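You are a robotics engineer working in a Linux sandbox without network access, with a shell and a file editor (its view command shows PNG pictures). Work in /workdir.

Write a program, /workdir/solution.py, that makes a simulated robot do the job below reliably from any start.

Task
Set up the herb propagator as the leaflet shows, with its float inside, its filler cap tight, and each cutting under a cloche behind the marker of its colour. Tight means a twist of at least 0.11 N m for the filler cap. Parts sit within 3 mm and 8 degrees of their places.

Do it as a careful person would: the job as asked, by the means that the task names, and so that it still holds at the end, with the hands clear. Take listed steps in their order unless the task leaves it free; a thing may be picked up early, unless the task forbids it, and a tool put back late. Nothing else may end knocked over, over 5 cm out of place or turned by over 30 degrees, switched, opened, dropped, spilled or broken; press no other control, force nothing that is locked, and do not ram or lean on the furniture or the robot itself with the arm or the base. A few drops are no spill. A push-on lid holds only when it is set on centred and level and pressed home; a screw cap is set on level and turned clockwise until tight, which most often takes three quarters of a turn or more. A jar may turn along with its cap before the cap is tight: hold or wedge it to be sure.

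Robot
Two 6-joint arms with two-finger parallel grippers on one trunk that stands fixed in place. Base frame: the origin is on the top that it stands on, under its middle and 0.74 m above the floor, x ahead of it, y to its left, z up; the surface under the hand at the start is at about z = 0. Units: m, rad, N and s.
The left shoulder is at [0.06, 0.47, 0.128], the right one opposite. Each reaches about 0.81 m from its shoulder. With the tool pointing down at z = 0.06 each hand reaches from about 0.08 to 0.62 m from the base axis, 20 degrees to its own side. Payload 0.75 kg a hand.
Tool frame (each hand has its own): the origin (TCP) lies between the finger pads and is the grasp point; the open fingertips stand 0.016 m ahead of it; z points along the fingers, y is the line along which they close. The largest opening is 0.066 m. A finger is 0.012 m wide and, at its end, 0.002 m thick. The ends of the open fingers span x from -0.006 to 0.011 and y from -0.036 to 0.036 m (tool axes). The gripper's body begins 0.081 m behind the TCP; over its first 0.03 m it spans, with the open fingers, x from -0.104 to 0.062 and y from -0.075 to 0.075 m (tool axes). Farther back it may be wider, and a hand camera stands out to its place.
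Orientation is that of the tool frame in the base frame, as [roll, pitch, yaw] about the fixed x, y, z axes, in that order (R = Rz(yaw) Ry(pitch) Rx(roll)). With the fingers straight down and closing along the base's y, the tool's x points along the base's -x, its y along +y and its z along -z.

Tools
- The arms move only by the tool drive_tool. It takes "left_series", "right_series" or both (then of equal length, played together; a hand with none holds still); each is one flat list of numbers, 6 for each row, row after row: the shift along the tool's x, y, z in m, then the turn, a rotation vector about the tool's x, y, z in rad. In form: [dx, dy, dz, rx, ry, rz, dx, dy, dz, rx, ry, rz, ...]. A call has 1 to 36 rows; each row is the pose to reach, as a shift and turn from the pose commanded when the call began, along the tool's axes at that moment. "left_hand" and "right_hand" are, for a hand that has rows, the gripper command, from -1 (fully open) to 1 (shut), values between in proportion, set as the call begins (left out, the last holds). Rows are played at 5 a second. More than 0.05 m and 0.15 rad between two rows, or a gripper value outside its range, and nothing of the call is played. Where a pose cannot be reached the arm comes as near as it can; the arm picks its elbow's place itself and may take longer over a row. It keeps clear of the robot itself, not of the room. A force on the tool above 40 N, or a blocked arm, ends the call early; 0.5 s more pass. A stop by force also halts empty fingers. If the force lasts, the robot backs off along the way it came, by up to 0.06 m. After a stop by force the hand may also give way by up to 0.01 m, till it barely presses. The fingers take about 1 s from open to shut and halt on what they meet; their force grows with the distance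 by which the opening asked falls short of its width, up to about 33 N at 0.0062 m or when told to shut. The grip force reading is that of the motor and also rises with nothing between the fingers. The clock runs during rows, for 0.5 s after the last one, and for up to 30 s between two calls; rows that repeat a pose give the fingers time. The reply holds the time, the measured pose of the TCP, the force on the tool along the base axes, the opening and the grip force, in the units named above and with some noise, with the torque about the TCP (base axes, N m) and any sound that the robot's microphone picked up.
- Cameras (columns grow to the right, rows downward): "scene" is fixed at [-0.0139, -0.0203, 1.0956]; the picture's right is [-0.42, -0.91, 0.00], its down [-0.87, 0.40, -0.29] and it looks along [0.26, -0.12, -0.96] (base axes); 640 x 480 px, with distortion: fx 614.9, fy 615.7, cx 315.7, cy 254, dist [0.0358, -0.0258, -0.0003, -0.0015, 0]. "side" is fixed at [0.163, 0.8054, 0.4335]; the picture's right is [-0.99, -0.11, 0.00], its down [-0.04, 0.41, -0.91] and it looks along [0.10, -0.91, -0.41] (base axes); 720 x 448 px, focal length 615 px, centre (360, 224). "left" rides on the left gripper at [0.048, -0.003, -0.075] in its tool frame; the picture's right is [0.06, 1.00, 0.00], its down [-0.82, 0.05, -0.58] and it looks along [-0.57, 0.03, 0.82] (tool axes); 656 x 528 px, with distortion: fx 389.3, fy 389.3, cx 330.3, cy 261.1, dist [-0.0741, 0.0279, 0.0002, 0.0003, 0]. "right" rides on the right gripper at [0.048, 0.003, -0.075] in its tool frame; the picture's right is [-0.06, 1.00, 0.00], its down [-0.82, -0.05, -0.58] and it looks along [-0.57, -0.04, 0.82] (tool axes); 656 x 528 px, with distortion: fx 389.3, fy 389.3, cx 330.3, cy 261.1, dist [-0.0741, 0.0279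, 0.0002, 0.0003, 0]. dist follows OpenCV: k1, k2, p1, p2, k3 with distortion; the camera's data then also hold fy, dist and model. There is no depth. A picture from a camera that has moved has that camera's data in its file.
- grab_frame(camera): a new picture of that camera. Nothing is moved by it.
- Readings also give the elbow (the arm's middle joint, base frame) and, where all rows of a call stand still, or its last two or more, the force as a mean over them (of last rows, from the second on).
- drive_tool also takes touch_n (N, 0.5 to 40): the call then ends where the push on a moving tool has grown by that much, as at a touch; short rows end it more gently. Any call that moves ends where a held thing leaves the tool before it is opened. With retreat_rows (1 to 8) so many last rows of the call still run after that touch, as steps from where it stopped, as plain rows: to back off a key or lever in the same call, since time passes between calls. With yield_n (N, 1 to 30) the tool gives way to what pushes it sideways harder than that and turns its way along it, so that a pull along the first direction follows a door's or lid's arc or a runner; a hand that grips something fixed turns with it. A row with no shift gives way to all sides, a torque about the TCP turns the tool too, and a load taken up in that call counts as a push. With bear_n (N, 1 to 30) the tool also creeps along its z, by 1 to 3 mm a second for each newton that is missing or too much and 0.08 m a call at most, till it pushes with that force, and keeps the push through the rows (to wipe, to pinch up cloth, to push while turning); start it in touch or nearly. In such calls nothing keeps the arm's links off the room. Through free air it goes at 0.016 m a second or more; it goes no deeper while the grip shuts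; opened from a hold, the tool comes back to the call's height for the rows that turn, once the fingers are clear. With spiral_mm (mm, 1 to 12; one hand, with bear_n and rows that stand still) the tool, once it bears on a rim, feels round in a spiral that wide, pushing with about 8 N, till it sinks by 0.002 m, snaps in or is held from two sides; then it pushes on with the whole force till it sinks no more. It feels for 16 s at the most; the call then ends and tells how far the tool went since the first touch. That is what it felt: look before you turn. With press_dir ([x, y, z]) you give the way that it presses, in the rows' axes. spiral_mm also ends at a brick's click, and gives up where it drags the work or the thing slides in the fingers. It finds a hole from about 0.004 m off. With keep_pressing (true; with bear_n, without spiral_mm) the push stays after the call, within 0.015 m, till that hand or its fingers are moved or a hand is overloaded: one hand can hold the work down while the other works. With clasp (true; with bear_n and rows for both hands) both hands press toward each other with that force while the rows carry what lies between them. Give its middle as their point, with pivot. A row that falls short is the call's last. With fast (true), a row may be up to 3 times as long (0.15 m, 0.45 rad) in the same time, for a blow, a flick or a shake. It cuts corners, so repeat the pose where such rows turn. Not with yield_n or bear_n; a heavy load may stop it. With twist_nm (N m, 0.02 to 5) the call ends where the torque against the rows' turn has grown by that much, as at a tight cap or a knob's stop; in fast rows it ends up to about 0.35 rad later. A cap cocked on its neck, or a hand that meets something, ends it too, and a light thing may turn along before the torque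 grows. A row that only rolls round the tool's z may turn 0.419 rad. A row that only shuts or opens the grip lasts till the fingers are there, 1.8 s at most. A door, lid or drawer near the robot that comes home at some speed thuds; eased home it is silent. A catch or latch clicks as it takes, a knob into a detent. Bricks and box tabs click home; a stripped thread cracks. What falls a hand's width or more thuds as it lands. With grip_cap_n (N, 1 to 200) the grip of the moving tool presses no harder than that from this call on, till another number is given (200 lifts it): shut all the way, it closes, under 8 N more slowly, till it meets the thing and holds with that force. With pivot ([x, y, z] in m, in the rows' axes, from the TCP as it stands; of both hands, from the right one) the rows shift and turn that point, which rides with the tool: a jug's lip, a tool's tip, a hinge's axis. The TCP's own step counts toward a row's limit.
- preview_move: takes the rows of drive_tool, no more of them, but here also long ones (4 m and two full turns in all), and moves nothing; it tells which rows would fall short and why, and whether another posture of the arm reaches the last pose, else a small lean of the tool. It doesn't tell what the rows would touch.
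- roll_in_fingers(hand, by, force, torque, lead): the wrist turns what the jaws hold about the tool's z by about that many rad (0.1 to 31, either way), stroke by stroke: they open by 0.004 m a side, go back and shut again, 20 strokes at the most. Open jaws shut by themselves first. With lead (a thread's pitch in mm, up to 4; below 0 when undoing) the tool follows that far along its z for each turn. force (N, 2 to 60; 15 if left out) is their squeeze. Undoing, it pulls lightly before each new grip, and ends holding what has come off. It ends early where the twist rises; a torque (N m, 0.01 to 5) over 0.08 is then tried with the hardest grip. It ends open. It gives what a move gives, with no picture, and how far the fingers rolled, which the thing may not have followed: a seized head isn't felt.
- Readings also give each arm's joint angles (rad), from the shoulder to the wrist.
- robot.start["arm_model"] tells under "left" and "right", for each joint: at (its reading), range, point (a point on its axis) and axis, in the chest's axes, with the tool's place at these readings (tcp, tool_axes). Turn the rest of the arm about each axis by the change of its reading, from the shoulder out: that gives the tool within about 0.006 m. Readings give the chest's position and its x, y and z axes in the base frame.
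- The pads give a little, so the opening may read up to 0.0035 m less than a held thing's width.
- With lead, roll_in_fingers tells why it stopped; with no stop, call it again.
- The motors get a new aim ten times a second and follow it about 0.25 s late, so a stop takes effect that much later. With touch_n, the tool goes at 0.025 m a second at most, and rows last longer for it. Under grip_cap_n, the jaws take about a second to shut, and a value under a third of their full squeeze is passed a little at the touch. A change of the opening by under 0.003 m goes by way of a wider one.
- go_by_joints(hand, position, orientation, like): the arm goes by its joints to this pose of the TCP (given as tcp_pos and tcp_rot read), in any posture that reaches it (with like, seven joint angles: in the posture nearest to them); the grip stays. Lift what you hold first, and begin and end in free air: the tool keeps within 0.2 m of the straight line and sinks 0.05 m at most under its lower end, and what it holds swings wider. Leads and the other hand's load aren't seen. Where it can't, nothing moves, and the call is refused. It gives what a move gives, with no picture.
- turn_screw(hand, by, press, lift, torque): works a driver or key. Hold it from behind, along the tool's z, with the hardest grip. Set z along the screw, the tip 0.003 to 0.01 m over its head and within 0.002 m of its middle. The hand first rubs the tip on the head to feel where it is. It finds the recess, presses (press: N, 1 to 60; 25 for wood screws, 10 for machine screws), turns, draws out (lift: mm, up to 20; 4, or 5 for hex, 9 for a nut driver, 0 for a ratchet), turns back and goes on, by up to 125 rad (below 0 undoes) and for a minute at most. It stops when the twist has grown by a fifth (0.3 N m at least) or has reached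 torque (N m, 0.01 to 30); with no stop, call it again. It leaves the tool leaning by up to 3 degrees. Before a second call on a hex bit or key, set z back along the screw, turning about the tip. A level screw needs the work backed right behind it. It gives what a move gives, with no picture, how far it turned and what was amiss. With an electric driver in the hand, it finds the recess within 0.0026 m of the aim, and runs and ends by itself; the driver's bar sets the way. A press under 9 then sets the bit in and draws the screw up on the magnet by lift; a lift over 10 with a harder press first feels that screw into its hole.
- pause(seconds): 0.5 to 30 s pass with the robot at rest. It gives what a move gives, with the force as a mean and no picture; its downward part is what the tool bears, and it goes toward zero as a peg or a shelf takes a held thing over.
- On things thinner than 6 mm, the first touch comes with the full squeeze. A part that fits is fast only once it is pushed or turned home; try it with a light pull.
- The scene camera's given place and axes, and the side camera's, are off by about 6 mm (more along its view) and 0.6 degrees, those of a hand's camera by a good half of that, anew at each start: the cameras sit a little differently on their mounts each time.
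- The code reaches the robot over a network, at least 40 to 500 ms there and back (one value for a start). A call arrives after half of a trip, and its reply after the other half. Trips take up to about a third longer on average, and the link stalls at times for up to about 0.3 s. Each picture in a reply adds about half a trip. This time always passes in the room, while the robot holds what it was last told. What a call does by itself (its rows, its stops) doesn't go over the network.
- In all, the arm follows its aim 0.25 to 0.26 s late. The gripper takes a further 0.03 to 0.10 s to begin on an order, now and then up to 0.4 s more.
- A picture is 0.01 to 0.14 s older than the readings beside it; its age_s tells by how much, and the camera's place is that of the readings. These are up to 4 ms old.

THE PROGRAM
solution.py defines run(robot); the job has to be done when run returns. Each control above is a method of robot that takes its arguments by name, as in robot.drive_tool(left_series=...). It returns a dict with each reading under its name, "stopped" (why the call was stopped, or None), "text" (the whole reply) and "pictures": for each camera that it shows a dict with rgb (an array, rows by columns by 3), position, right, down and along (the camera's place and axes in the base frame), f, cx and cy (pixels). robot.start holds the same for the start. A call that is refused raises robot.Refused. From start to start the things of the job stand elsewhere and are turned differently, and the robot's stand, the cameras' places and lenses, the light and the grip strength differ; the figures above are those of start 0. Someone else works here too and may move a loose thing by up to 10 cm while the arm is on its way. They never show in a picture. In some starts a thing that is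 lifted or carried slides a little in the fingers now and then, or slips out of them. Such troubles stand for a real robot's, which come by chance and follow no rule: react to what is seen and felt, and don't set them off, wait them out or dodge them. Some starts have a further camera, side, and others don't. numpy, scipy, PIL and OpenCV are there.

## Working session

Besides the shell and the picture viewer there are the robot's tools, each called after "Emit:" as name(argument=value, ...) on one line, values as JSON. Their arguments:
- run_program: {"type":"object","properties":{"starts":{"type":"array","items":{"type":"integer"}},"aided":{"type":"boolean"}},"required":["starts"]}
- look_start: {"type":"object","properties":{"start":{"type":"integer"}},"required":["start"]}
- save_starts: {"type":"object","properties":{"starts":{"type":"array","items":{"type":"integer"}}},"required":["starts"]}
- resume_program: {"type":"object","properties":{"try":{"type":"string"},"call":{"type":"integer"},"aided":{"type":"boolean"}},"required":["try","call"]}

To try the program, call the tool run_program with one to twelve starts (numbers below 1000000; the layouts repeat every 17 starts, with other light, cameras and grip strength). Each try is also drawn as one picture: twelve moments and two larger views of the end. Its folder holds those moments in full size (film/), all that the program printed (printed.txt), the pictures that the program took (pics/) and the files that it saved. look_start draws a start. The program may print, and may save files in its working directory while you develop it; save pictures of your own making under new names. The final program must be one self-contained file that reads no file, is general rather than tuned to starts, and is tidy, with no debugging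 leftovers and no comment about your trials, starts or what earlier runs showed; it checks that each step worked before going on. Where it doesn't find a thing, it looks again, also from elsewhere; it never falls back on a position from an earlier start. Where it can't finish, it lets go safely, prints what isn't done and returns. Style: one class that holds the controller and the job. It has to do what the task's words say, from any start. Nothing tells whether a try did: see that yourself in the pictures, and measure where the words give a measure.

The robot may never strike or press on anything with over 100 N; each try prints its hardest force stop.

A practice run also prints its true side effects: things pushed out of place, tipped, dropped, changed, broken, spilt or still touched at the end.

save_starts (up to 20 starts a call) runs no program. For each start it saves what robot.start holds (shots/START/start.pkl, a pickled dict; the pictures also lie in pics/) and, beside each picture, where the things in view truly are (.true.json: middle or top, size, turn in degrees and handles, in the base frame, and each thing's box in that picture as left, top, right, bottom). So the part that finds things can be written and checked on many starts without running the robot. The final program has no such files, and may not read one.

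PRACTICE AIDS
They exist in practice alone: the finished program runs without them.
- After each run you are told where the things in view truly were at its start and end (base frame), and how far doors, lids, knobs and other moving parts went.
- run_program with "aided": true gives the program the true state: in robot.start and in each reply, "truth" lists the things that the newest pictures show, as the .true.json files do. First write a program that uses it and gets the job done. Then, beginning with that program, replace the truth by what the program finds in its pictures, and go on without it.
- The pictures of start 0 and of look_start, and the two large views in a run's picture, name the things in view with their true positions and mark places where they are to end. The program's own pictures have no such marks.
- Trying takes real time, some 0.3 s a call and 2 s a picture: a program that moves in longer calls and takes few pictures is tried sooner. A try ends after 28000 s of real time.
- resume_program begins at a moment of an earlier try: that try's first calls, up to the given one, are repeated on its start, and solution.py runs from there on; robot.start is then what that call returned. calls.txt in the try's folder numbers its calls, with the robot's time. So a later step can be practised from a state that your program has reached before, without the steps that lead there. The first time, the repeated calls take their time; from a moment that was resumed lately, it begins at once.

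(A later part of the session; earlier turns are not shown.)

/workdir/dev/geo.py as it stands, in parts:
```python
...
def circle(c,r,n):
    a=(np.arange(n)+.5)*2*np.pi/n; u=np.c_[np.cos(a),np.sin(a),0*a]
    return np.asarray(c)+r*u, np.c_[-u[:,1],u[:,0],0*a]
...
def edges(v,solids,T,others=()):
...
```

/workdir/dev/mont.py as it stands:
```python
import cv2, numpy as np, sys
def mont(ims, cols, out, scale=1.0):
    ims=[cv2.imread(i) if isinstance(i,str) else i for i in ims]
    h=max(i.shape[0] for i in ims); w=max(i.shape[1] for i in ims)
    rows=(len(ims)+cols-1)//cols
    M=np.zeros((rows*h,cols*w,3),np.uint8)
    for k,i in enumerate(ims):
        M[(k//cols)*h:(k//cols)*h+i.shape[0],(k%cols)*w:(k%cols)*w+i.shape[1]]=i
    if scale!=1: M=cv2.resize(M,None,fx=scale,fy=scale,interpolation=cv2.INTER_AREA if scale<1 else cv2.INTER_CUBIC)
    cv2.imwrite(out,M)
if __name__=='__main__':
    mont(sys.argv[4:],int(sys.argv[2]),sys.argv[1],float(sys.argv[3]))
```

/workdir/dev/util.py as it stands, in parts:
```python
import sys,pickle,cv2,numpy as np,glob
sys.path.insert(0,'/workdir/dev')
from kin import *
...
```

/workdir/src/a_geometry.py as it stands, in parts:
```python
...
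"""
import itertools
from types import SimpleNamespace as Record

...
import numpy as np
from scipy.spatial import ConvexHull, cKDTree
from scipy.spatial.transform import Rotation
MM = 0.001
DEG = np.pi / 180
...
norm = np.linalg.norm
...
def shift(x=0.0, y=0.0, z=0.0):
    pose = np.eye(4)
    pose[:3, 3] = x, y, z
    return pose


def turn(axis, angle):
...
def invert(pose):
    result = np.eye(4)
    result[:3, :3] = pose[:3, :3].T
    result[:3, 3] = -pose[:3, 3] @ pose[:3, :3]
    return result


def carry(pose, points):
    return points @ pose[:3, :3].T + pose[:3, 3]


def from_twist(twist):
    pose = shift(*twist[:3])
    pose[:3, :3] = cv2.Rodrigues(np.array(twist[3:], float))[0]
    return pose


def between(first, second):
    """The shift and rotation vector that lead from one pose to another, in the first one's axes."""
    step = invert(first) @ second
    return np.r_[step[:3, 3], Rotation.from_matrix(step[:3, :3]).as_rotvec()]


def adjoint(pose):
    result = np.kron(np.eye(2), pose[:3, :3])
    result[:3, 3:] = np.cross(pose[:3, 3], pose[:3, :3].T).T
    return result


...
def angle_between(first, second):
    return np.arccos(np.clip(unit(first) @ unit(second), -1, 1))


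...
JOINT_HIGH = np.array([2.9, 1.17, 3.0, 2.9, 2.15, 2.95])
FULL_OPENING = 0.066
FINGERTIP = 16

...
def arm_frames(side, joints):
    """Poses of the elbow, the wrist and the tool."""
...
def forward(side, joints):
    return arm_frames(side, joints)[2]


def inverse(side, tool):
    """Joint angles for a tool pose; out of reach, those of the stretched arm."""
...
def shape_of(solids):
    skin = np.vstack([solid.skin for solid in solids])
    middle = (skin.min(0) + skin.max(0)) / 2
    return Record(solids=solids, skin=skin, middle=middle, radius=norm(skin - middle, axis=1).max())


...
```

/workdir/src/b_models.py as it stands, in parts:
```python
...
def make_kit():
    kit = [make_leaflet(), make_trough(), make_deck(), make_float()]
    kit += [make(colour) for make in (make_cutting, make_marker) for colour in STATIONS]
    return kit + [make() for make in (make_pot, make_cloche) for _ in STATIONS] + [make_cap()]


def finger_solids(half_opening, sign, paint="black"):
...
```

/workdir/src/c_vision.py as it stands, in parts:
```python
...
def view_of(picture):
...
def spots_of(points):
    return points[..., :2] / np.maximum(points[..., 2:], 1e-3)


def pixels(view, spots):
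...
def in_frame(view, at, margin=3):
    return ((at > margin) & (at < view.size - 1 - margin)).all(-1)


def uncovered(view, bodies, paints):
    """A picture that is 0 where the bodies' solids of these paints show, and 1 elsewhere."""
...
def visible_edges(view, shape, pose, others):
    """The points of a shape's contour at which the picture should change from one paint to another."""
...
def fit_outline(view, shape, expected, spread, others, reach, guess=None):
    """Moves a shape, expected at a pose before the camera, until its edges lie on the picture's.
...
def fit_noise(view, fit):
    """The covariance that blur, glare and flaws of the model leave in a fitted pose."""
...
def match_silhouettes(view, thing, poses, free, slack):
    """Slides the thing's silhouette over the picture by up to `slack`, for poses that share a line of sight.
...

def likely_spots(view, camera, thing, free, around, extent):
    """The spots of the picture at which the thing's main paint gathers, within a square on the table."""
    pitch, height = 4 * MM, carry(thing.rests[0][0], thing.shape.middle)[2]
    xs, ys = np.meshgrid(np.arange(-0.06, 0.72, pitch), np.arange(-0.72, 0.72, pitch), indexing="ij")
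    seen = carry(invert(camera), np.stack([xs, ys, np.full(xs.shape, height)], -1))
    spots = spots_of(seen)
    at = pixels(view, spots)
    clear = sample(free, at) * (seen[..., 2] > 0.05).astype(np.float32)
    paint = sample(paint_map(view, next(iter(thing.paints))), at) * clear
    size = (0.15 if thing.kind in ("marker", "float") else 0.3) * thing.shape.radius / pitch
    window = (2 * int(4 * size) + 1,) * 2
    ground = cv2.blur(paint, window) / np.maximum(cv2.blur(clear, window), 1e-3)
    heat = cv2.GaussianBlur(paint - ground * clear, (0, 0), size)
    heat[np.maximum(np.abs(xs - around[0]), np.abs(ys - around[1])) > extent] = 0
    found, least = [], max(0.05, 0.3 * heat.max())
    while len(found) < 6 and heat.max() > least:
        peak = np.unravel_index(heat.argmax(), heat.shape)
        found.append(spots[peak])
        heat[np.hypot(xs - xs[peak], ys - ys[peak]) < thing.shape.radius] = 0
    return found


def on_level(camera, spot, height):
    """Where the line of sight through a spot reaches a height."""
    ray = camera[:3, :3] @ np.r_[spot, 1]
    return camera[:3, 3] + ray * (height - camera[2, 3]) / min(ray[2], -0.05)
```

View /workdir/start0/pics/000_scene.png

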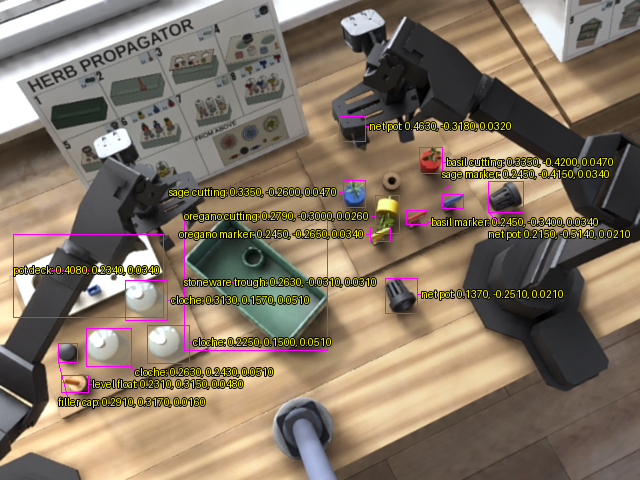

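View /workdir/start0/pics/000_side.png

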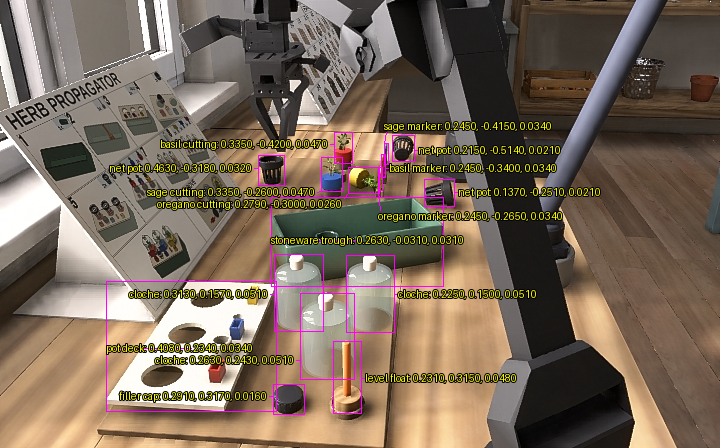

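```bash
cd /workdir && python3 - <<'E'
import pickle,json,numpy as np
s=pickle.load(open('shots/0/start.pkl','rb'))
print({k:(v if k not in('pictures','text','arm_model') else '..') for k,v in s.items()})
print({k:v for k,v in s['pictures']['left'].items() if k!='rgb'})
d=json.load(open('shots/0/pics/000_scene.true.json')); print(d.keys())
for x in list(d.values())[1]: print({k:v for k,v in x.items() if k!='box'})
E
cat runs/006_start0/printed.txt | head -50; ls runs/006_start0
```

```text
{'stopped': None, 'text': '..', 't': 0.0, 'left_tcp_pos': [0.3453, 0.0705, 0.2242], 'left_tcp_rot': [3.128, -0.011, 3.138], 'left_force': [0.0, 0.2, -0.3], 'left_ft_torque': [0.0, 0.0, 0.03], 'left_width': 0.0662, 'left_grasp_force': 0.1, 'left_joint angles': [0.951, 0.524, 0.0, 0.826, 0.0, 1.81, 0.946], 'left_elbow': [0.176, 0.3052, 0.3584], 'right_tcp_pos': [0.3121, -0.2784, 0.3109], 'right_tcp_rot': [-3.133, -0.011, -3.136], 'right_force': [0.1, 0.1, -0.4], 'right_ft_torque': [0.04, 0.0, 0.02], 'right_width': 0.066, 'right_grasp_force': 0.1, 'right_joint angles': [0.651, -0.098, 0.0, 1.405, -0.002, 1.848, 0.644], 'right_elbow': [0.0858, -0.4506, 0.4309], 'chest position': [-0.0002, 0.0001, 0.128], 'chest axes': [[1.0, 0.0004, 0.0], [-0.0004, 1.0, 0.0], [0.0, 0.0, 1.0]], 'pictures': '..', 'arm_model': '..'}
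{'position': array([0.2978, 0.067 , 0.2994]), 'right': array([-0.0561,  0.9983,  0.0148]), 'down': array([0.8224, 0.0378, 0.5678]), 'along': array([ 0.5662,  0.0441, -0.823 ]), 'f': 389.3, 'cx': 330.3, 'cy': 261.1, 'fy': 389.3, 'dist': array([-0.0741,  0.0279,  0.0002,  0.0003,  0.    ]), 'model': 'radial', 'age_s': 0.052}
dict_keys(['time_s', 'things'])
{'name': 'stoneware trough', 'centre': [0.263, -0.031, 0.031], 'size': [0.236, 0.118, 0.062], 'yaw': 24.0, 'tilt': 0, 'foot_top_z': [0.0, 0.062]}
{'name': 'level float', 'centre': [0.231, 0.315, 0.048], 'size': [0.028, 0.028, 0.08], 'yaw': -89.0, 'tilt': 0, 'foot_top_z': [0.008, 0.088]}
{'name': 'pot deck', 'centre': [0.408, 0.234, 0.034], 'size': [0.236, 0.118, 0.033], 'yaw': -89.0, 'tilt': 0, 'foot_top_z': [0.017, 0.05]}
{'name': 'net pot', 'centre': [0.137, -0.251, 0.021], 'size': [0.049, 0.049, 0.048], 'yaw': -92.0, 'tilt': 76, 'foot_top_z': [-0.009, 0.05]}
{'name': 'basil cutting', 'centre': [0.335, -0.42, 0.047], 'size': [0.039, 0.039, 0.074], 'yaw': -90.0, 'tilt': 0, 'foot_top_z': [0.01, 0.084]}
{'name': 'basil marker', 'centre': [0.245, -0.34, 0.034], 'size': [0.038, 0.004, 0.052], 'yaw': -90.0, 'tilt': 0, 'foot_top_z': [0.008, 0.06]}
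{'name': 'cloche', 'centre': [0.263, 0.243, 0.051], 'size': [0.058, 0.058, 0.086], 'yaw': -89.0, 'tilt': 0, 'foot_top_z': [0.008, 0.094]}
{'name': 'net pot', 'centre': [0.463, -0.318, 0.032], 'size': [0.049, 0.049, 0.048], 'yaw': 117.0, 'tilt': 0, 'foot_top_z': [0.008, 0.056]}
{'name': 'sage cutting', 'centre': [0.335, -0.26, 0.047], 'size': [0.039, 0.039, 0.074], 'yaw': -90.0, 'tilt': 0, 'foot_top_z': [0.01, 0.084]}
{'name': 'sage marker', 'centre': [0.245, -0.415, 0.034], 'size': [0.038, 0.004, 0.052], 'yaw': -90.0, 'tilt': 0, 'foot_top_z': [0.008, 0.06]}
{'name': 'cloche', 'centre': [0.225, 0.15, 0.051], 'size': [0.058, 0.058, 0.086], 'yaw': -89.0, 'tilt': 0, 'foot_top_z': [0.008, 0.094]}
{'name': 'net pot', 'centre': [0.215, -0.514, 0.021], 'size': [0.049, 0.049, 0.048], 'yaw': -4.0, 'tilt': 79, 'foot_top_z': [-0.013, 0.055]}
{'name': 'oregano cutting', 'centre': [0.279, -0.3, 0.026], 'size': [0.039, 0.039, 0.074], 'yaw': 57.0, 'tilt': 93, 'foot_top_z': [-0.002, 0.055]}
{'name': 'oregano marker', 'centre': [0.245, -0.265, 0.034], 'size': [0.038, 0.004, 0.052], 'yaw': -90.0, 'tilt': 0, 'foot_top_z': [0.008, 0.06]}
{'name': 'cloche', 'centre': [0.313, 0.157, 0.051], 'size': [0.058, 0.058, 0.086], 'yaw': -89.0, 'tilt': 0, 'foot_top_z': [0.008, 0.094]}
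{'name': 'filler cap', 'centre': [0.291, 0.317, 0.016], 'size': [0.03, 0.03, 0.015], 'yaw': -89.0, 'tilt': 0, 'foot_top_z': [0.008, 0.023]}
calls.txt
film
film.png
log.pkl
pics
printed.txt
solution.py
```

```bash
cd /workdir && cat > src/d_reach.py <<'E'
# ---------------------------------------------------------------- reach and clearance

FINGER_PLAY = 0.010
LOOK_BACK = 0.060
SIGHT_LINE = np.array([-np.sin(17 * DEG), 0, np.cos(17 * DEG)])


@functools.cache
def fingers(tenths_of_mm):
    return shape_of([solid for sign in (1, -1) for solid in finger_solids(tenths_of_mm * MM / 20, sign)])


def distance_to(solids, points):
    """The least distance from convex solids to the points, as far as it is under 5 cm."""
    least = 0.05
    for solid in solids:
        near = points[((points > solid.hull.min(0) - least) & (points < solid.hull.max(0) + least)).all(1)]
        least = (near @ solid.planes[:, :3].T + solid.planes[:, 3]).max(1).min(initial=least)
    return least


def hold_pose(grip_, bearing, lean):
    """The tool's pose in the frame of a part that it pinches along a bearing."""
    x, y, height = grip_.at
    height = np.clip(grip_.floor + grip_.bite * np.cos(lean) + 6 * abs(np.sin(lean)), height, grip_.top)
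    return (shift(x * MM, y * MM, height * MM) @ turn("z", bearing - np.pi / 2) @ turn("y", np.pi + lean)
            @ shift(-MM, 0, (grip_.bite - FINGERTIP) * MM))


def holds_of(thing, pose):
    """The ways to pinch a thing at a pose from above, the fingers closing nearly level."""
    level = np.arctan2(pose[2, 1], pose[2, 0]) + np.pi / 2
    for number, grip_ in enumerate(thing.grips):
        for spin, lean in itertools.product(range(0, 360, 15 if thing.round else 180), range(-130, 131, 10)):
            bearing = spin * DEG + (level if thing.round else grip_.closing * DEG)
            closing = np.array([np.cos(bearing), np.sin(bearing), 0])
            backward = Z * np.cos(lean * DEG) + np.array([closing[1], -closing[0], 0]) * np.sin(lean * DEG)
            if abs(pose[2, :3] @ closing) < 0.2 and pose[2, :3] @ backward > 0.49:
                yield Record(key=(number, lean, 0 if thing.round else spin), grip=grip_, bearing=bearing,
                             pose=hold_pose(grip_, bearing, lean * DEG))


def spread_about(pose, point, shifts, turns):
    """The covariance of a pose that may shift along the room's axes and turn about one of its points."""
    lever = adjoint(invert(pose) @ shift(*carry(pose, point)))
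    return lever @ np.diag(np.r_[np.broadcast_to(shifts, 3), np.broadcast_to(turns, 3)] ** 2) @ lever.T


def looseness(thing, pose, shifts, turns):
    spread = spread_about(pose, thing.shape.middle, shifts, turns)
    if thing.round:
        spread[5] = spread[:, 5] = 0
    return spread + 1e-10 * np.eye(6)


E
cat > src/e_filter.py <<'E'
class Gardener:
    """The controller and the job. A step that fails raises RuntimeError and is tried anew."""

    def __init__(self, robot):
        self.robot = robot
        self.nodes, self.covariance = [], np.zeros((0, 0))
        self.arms = [self.add_arm("left", 1), self.add_arm("right", -1)]
        self.scene = self.add_node(Record(name="scene"), view_of(robot.start["pictures"]["scene"]).pose, None,
                                   [0.006, 0.006, 0.012, 0.01, 0.01, 0.01])
        self.things = [self.add_node(thing, np.eye(4), None, np.zeros(6)) for thing in make_kit()]
        for thing in self.things:
            thing.found = thing.confirmed = thing.installed = False
        self.trough, self.deck = self.all_of("trough")[0], self.all_of("deck")[0]
        self.fixtures = [(shape, np.eye(4)) for shape in FIXTURES]
        self.boards = np.zeros((0, 3))
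        self.vantages = []

    def all_of(self, kind):
        return [thing for thing in self.things if thing.kind == kind]

    # ------------------------------------------------------------ the filter

    def add_node(self, node, pose, holder, spreads):
        """Enters something whose pose, relative to its holder, the filter is to keep."""
        node.pose, node.holder, node.slopes = pose, holder, np.eye(6)
        node.slot = slice(6 * len(self.nodes), 6 * len(self.nodes) + 6)
        self.nodes.append(node)
        self.covariance = block_diag(self.covariance, np.diag(np.square(spreads)))
        return node

    def add_arm(self, name, side):
        base = self.add_node(Record(), np.eye(4), None, [0.002] * 3 + [0.004] * 3)
        arm = Record(name=name, side=side, offsets=np.zeros(6), load=None)
        self.add_node(arm, None, base, [0.008, 0.008, 0.008, 0.035, 0.035, 0.035])
        self.read_arm(arm, self.robot.start)
        mount = invert(arm.pose) @ view_of(self.robot.start["pictures"][name]).pose
        arm.camera = self.add_node(Record(name=name, given=mount), mount, arm, [0.0035] * 3 + [0.006] * 3)
        arm.home = inverse(side, shift(0.3, 0.55 * side, 0.25) @ turn("y", np.pi))
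        return arm

    def read_arm(self, arm, reply):
        tool = shift(*reply[f"{arm.name}_tcp_pos"])
        tool[:3, :3] = Rotation.from_euler("xyz", reply[f"{arm.name}_tcp_rot"]).as_matrix()
        arm.opening = reply[f"{arm.name}_width"]
        self.set_joints(arm, inverse(arm.side, tool))

    @staticmethod
    def set_joints(arm, joints):
        arm.joints, true = joints, joints + arm.offsets
        arm.pose = forward(arm.side, true)
        arm.slopes = np.transpose([between(arm.pose, forward(arm.side, true + 1e-5 * e)) for e in np.eye(6)]) / 1e-5

    def locate(self, node):
        """A node's pose in the room, and how it changes with the filter's state."""
        if node is None:
            return np.eye(4), np.zeros((6, len(self.covariance)))
        pose, slopes = self.locate(node.holder)
        slopes = adjoint(invert(node.pose)) @ slopes
        slopes[:, node.slot] += node.slopes
        return pose @ node.pose, slopes

    def where(self, node):
        return np.eye(4) if node is None else self.where(node.holder) @ node.pose

    def middle(self, thing):
        return carry(self.where(thing), thing.shape.middle)

    def relative(self, origin, node):
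        (first, first_slopes), (second, second_slopes) = self.locate(origin), self.locate(node)
        pose = invert(first) @ second
        return pose, second_slopes - adjoint(invert(pose)) @ first_slopes

    def learn(self, slopes, information, evidence, noise):
        """The Kalman update for a measurement in information form that has further noise on top."""
        discount = np.linalg.inv(np.eye(6) + information @ (noise + slopes @ self.covariance @ slopes.T))
        gain = self.covariance @ slopes.T @ discount
        change = gain @ evidence
        self.covariance -= gain @ information @ slopes @ self.covariance
        self.covariance = (self.covariance + self.covariance.T) / 2
        for node in self.nodes:
            if hasattr(node, "offsets"):
                node.offsets = node.offsets + change[node.slot]
                self.set_joints(node, node.joints)
            else:
                node.pose = node.pose @ from_twist(change[node.slot])

    def loosen(self, thing, shifts, turns):
        self.covariance[thing.slot, thing.slot] += looseness(thing, self.where(thing), shifts, turns)

    def hand_over(self, thing, holder):
        """From now on the thing moves with this holder."""
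        passage = np.eye(len(self.covariance))
        thing.pose, passage[thing.slot] = self.relative(holder, thing)
        thing.holder = holder
        self.covariance = passage @ self.covariance @ passage.T

    def assume(self, thing, holder, pose, shifts, turns):
        thing.holder, thing.pose = holder, pose
        self.covariance[thing.slot] = self.covariance[:, thing.slot] = 0
        self.loosen(thing, shifts, turns)

    # ------------------------------------------------------------ seeing

    def bodies(self, origin=None, without=()):
        """The shapes of all that is known to be in the room, with their poses as seen from a node."""
        found = [(thing.shape, self.where(thing)) for thing in self.things
                 if thing.found and not any(thing is other for other in without)] + self.fixtures
        for arm in self.arms:
            if not any(arm is other for other in without):
                elbow, wrist, tool = arm.holder.pose @ arm_frames(arm.side, arm.joints + arm.offsets)
                found += [(LINK, elbow), (LINK, wrist), (HAND, tool), (fingers(round(arm.opening * 1e4)), tool)]
        inward = invert(self.where(origin))
        return [(shape, inward @ pose) for shape, pose in found]

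    def take_picture(self, camera):
        view = view_of(self.robot.grab_frame(camera=camera.name)["pictures"][camera.name])
        view.camera = camera
        if camera.holder:
            self.set_joints(camera.holder, inverse(camera.holder.side, view.pose @ invert(camera.given)))
        return view

    def look(self, camera, also=()):
        """Takes a picture, measures the things in it and searches it for the missing ones."""
        view = self.take_picture(camera)
        if camera.holder:
            self.covariance[camera.holder.slot, camera.holder.slot] += np.diag(JOINT_DRIFT ** 2)
        view.seen = []
        for thing in self.things:
            if not thing.found:
                continue
            if not thing.installed or thing is self.deck or any(thing is other for other in also):
                if self.track(view, thing):
                    view.seen.append(thing)
        for thing in self.things:
            if not thing.found:
                self.detect(view, thing)
        return view

    def measure(self, view, thing, extra=0.0):
        """Fits a thing's outline where the filter, with this much extra covariance, allows it to be."""
        expected, slopes = self.relative(view.camera, thing)
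        spread = slopes @ self.covariance @ slopes.T + extra + 1e-10 * np.eye(6)
        middle = carry(expected, thing.shape.middle)
        if angle_between(middle, Z) > np.arctan(0.5 * norm(view.size) / view.f) + thing.shape.radius / norm(middle):
            return None
        lever = adjoint(invert(shift(*middle)) @ expected)
        variances = np.diag(lever @ spread @ lever.T)
        slack, swing = 3 * np.sqrt(variances[:2].max()), 2 * np.sqrt(variances[3:].max()) * thing.shape.radius
        others, guess = self.bodies(view.camera, [thing]), None
        scale = view.f / max(middle[2], 0.05)
        if slack * scale > 8 and thing.shape.radius < 0.1 and in_frame(view, pixels(view, spots_of(middle))):
            free = uncovered(view, others, {"blind", *thing.paints})
            for score, spot in match_silhouettes(view, thing, [expected], free, slack):
                if score > 0.45:
                    guess, slack = shift(*(spot * middle[2] - middle[:2])) @ expected, 2 * MM
        fit = fit_outline(view, thing.shape, expected, spread, others, 4 + (slack + swing) * scale, guess)
        if fit is None or fit.edges.exposed < 0.12:
            return None
        fit.slopes, fit.good = slopes, fit.share > 0.55 and fit.surprise < 25
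        return fit

    def track(self, view, thing):
        """Updates a known thing from the picture; counts it as missing if it should show and doesn't."""
        if not thing.installed and thing.kind not in ("trough", "deck"):
            self.loosen(thing, 0.3 * MM, 0.003)
        fit = self.measure(view, thing)
        if fit is None:
            return False
        if not fit.good:
            exposed, nudge = fit.edges.exposed, (5 * MM, min(0.15, 0.006 / thing.shape.radius))
            fit = self.measure(view, thing, looseness(thing, self.where(thing), *nudge))
            if fit is None or not fit.good or exposed < 0.3:
                if exposed > 0.55 and thing.holder is None and (view.camera.holder or not thing.confirmed):
                    thing.found = False
                thing.confirmed &= exposed <= 0.55
                return False
            self.loosen(thing, *nudge)
        self.learn(fit.slopes, fit.information, fit.evidence, fit_noise(view, fit))
        thing.confirmed |= view.camera.holder is not None and fit.edges.exposed > 0.4
        return True

    def detect(self, view, thing):
        """Searches the picture for a thing in any of the ways that it may lie."""
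        eye = self.where(view.camera)
        hiding = {"blind", *thing.paints} | ({"green", "white"} if thing.kind in ("pot", "cap", "cloche") else set())
        free = uncovered(view, self.bodies(view.camera), hiding)
        guesses = []
        for spot in likely_spots(view, eye, thing, free):
            for rest, wobble in thing.rests:
                height = carry(rest, thing.shape.middle)[2]
                yaws = [0] if thing.round and abs(rest[2, 2]) > 0.99 else np.arange(0, 360, 15) * DEG
                poses = [turn("z", yaw) @ rest for yaw in yaws]
                place = invert(eye) @ shift(*on_level(eye, spot, height)[:2])
                matches = match_silhouettes(view, thing, [place @ pose for pose in poses], free,
                                            0.5 * thing.shape.radius)
                guesses += [(score, shift(*on_level(eye, best, height)[:2]) @ pose, wobble)
                            for (score, best), pose in zip(matches, poses) if score > 0.4]
        fits = []
        for score, pose, wobble in sorted(guesses, key=lambda guess: -guess[0])[:5]:
            doubt = np.array([0.12, 0.12, 0]) * thing.shape.radius + 3 * MM, [wobble, wobble, 0.15]
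            self.assume(thing, None, pose, *doubt)
            fit = self.measure(view, thing)
            if fit and fit.good and fit.edges.exposed > 0.5:
                fits.append((score + fit.share, pose, doubt, fit))
        if fits:
            _, pose, doubt, fit = max(fits, key=lambda entry: entry[0])
            self.assume(thing, None, pose, doubt[0] * [3, 3, 1], doubt[1])
            self.learn(fit.slopes, fit.information, fit.evidence, fit_noise(view, fit))
            thing.found, thing.confirmed = True, False

E
python3 - <<'E'
import re
p='/workdir/src/a_geometry.py'; s=open(p).read()
s=s.replace("import itertools\n","import functools\nimport itertools\n").replace("from scipy.spatial import ConvexHull","from scipy.linalg import block_diag\nfrom scipy.spatial import ConvexHull")
s=s.replace("FULL_OPENING = 0.066\n","JOINT_DRIFT = np.array([0.2, 0.2, 0.2, 0.6, 0.6, 0.6]) * 1e-3\nFULL_OPENING = 0.066\n")
open(p,'w').write(s)
p='/workdir/src/c_vision.py'; s=open(p).read()
s=s.replace("def likely_spots(view, camera, thing, free, around, extent):","def likely_spots(view, camera, thing, free):").replace(", within a square on the table."," over the table.")
s=s.replace("    heat[np.maximum(np.abs(xs - around[0]), np.abs(ys - around[1])) > extent] = 0\n","")
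open(p,'w').write(s)
E
cat > build.sh <<'E'
#!/bin/bash
cd /workdir && cat src/?_*.py > dev/prog.py
E
chmod +x build.sh && ./build.sh
cat > dev/tools.py <<'E'
import sys,pickle,json,glob,time,cv2,numpy as np
sys.path.insert(0,'/workdir/dev')
import prog
from prog import *
from mont import mont
np.set_printoptions(precision=3,suppress=True,linewidth=170)
NAMES={'stoneware trough':'trough','level float':'float','pot deck':'deck','net pot':'pot','basil cutting':'red cutting','sage cutting':'blue cutting','oregano cutting':'yellow cutting',
 'basil marker':'red marker','sage marker':'blue marker','oregano marker':'yellow marker','cloche':'cloche','filler cap':'cap'}
def truth_of(layout):
    out=[]
    for n in (layout%17,layout%17+17):
        for f in glob.glob(f'/workdir/shots/{n}/pics/*.true.json'):
            for x in json.load(open(f))['things']:
                if not any(o['name']==x['name'] and norm(np.subtract(o['centre'],x['centre']))<0.03 for o in out): out.append(x)
    return out
def truth_start(n):
    out=[]
    for f in glob.glob(f'/workdir/shots/{n}/pics/*.true.json'):
        for x in json.load(open(f))['things']:
            if not any(o['name']==x['name'] and norm(np.subtract(o['centre'],x['centre']))<0.03 for o in out): out.append(x)
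    return out
def errors(g,truth):
    res={}
    for i,t in enumerate(g.things):
        if not t.found: continue
        c=[x for x in truth if NAMES.get(x['name'])==t.name]
        if c:
            x=min(c,key=lambda x:norm(g.middle(t)-x['centre'])); P=g.where(t)
            res[i]=(g.middle(t)-x['centre'], np.degrees(angle_between(P[:3,2],Z))-x['tilt'], (np.degrees(np.arctan2(P[1,0],P[0,0]))-x['yaw']+180)%360-180)
    return res
def overlay(g,view,scale=2,rgb=None):
    im=np.ascontiguousarray((view.rgb if rgb is None else rgb)[:,:,::-1].astype(np.uint8)); im=cv2.resize(im,None,fx=scale,fy=scale,interpolation=cv2.INTER_CUBIC)
    for t in g.things:
        if not t.found: continue
        pose=g.relative(view.camera,t)[0]
        if carry(pose,t.shape.middle)[2]<0.02: continue
        e=visible_edges(view,t.shape,pose,g.bodies(view.camera,[t]))
        col=(0,255,0) if any(t is s for s in getattr(view,'seen',[])) else (255,0,255)
        for p in pixels(view,e.spots): cv2.circle(im,tuple(int(round(v)) for v in (p+.5)*scale-.5),1,col,-1)
    return im
E
cat > dev/t_detect.py <<'E'
from tools import *
class R:
    def __init__(s,n): s.start=pickle.load(open(f'/workdir/shots/{n}/start.pkl','rb'))
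    def grab_frame(s,camera): return {'pictures':{camera:s.start['pictures'][camera]}}
ims=[]
for n in map(int,sys.argv[1:]):
    g=Gardener(R(n)); t0=time.time()
    v=g.look(g.scene); tr=truth_start(n); er=errors(g,tr)
    bad=[f"{g.things[i].name}:{(e[0]*1000).round().astype(int)},{e[1]:.0f},{'' if g.things[i].round else round(e[2])}" for i,e in er.items() if norm(e[0])>0.03 or abs(e[1])>25 or (g.things[i].kind=='deck' and abs(e[2])>5)]
    print(n,f'{time.time()-t0:.1f}s','missing',[t.name for t in g.things if not t.found],'BAD',bad)
    ims.append(overlay(g,v,1.5))
mont(ims[:4],2,'/workdir/tmp/o.png')
E
cd dev && python3 t_detect.py 0 1 2 3
```

```text
0 4.9s missing ['leaflet', 'deck', 'cloche', 'cap'] BAD ['red cutting:[ 17 -17 -13],35,', 'blue cutting:[ 20 -13 -13],37,', 'pot:[154 220  -7],77,']
1 4.2s missing ['leaflet', 'trough', 'deck', 'pot', 'pot', 'pot', 'cloche'] BAD ['blue cutting:[  3 -12 -13],37,', 'cap:[ 281 -513    3],90,']
2 4.8s missing ['deck', 'blue cutting', 'red marker', 'blue marker', 'yellow marker'] BAD ['float:[  391 -1028   -32],93,', 'red cutting:[-109   79  -26],100,', 'yellow cutting:[-78  73 -26],95,', 'pot:[-8 -6  4],180,', 'cap:[  21 -561    3],90,']
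3 3.9s missing ['leaflet', 'trough', 'float', 'red marker', 'blue marker', 'cloche', 'cloche', 'cloche'] BAD ['red cutting:[-76  78 -26],100,', 'blue cutting:[  6  -9 -13],38,', 'yellow marker:[315 320   0],0,-177', 'pot:[ 7 -3  4],180,', 'pot:[339 163   1],77,']
```

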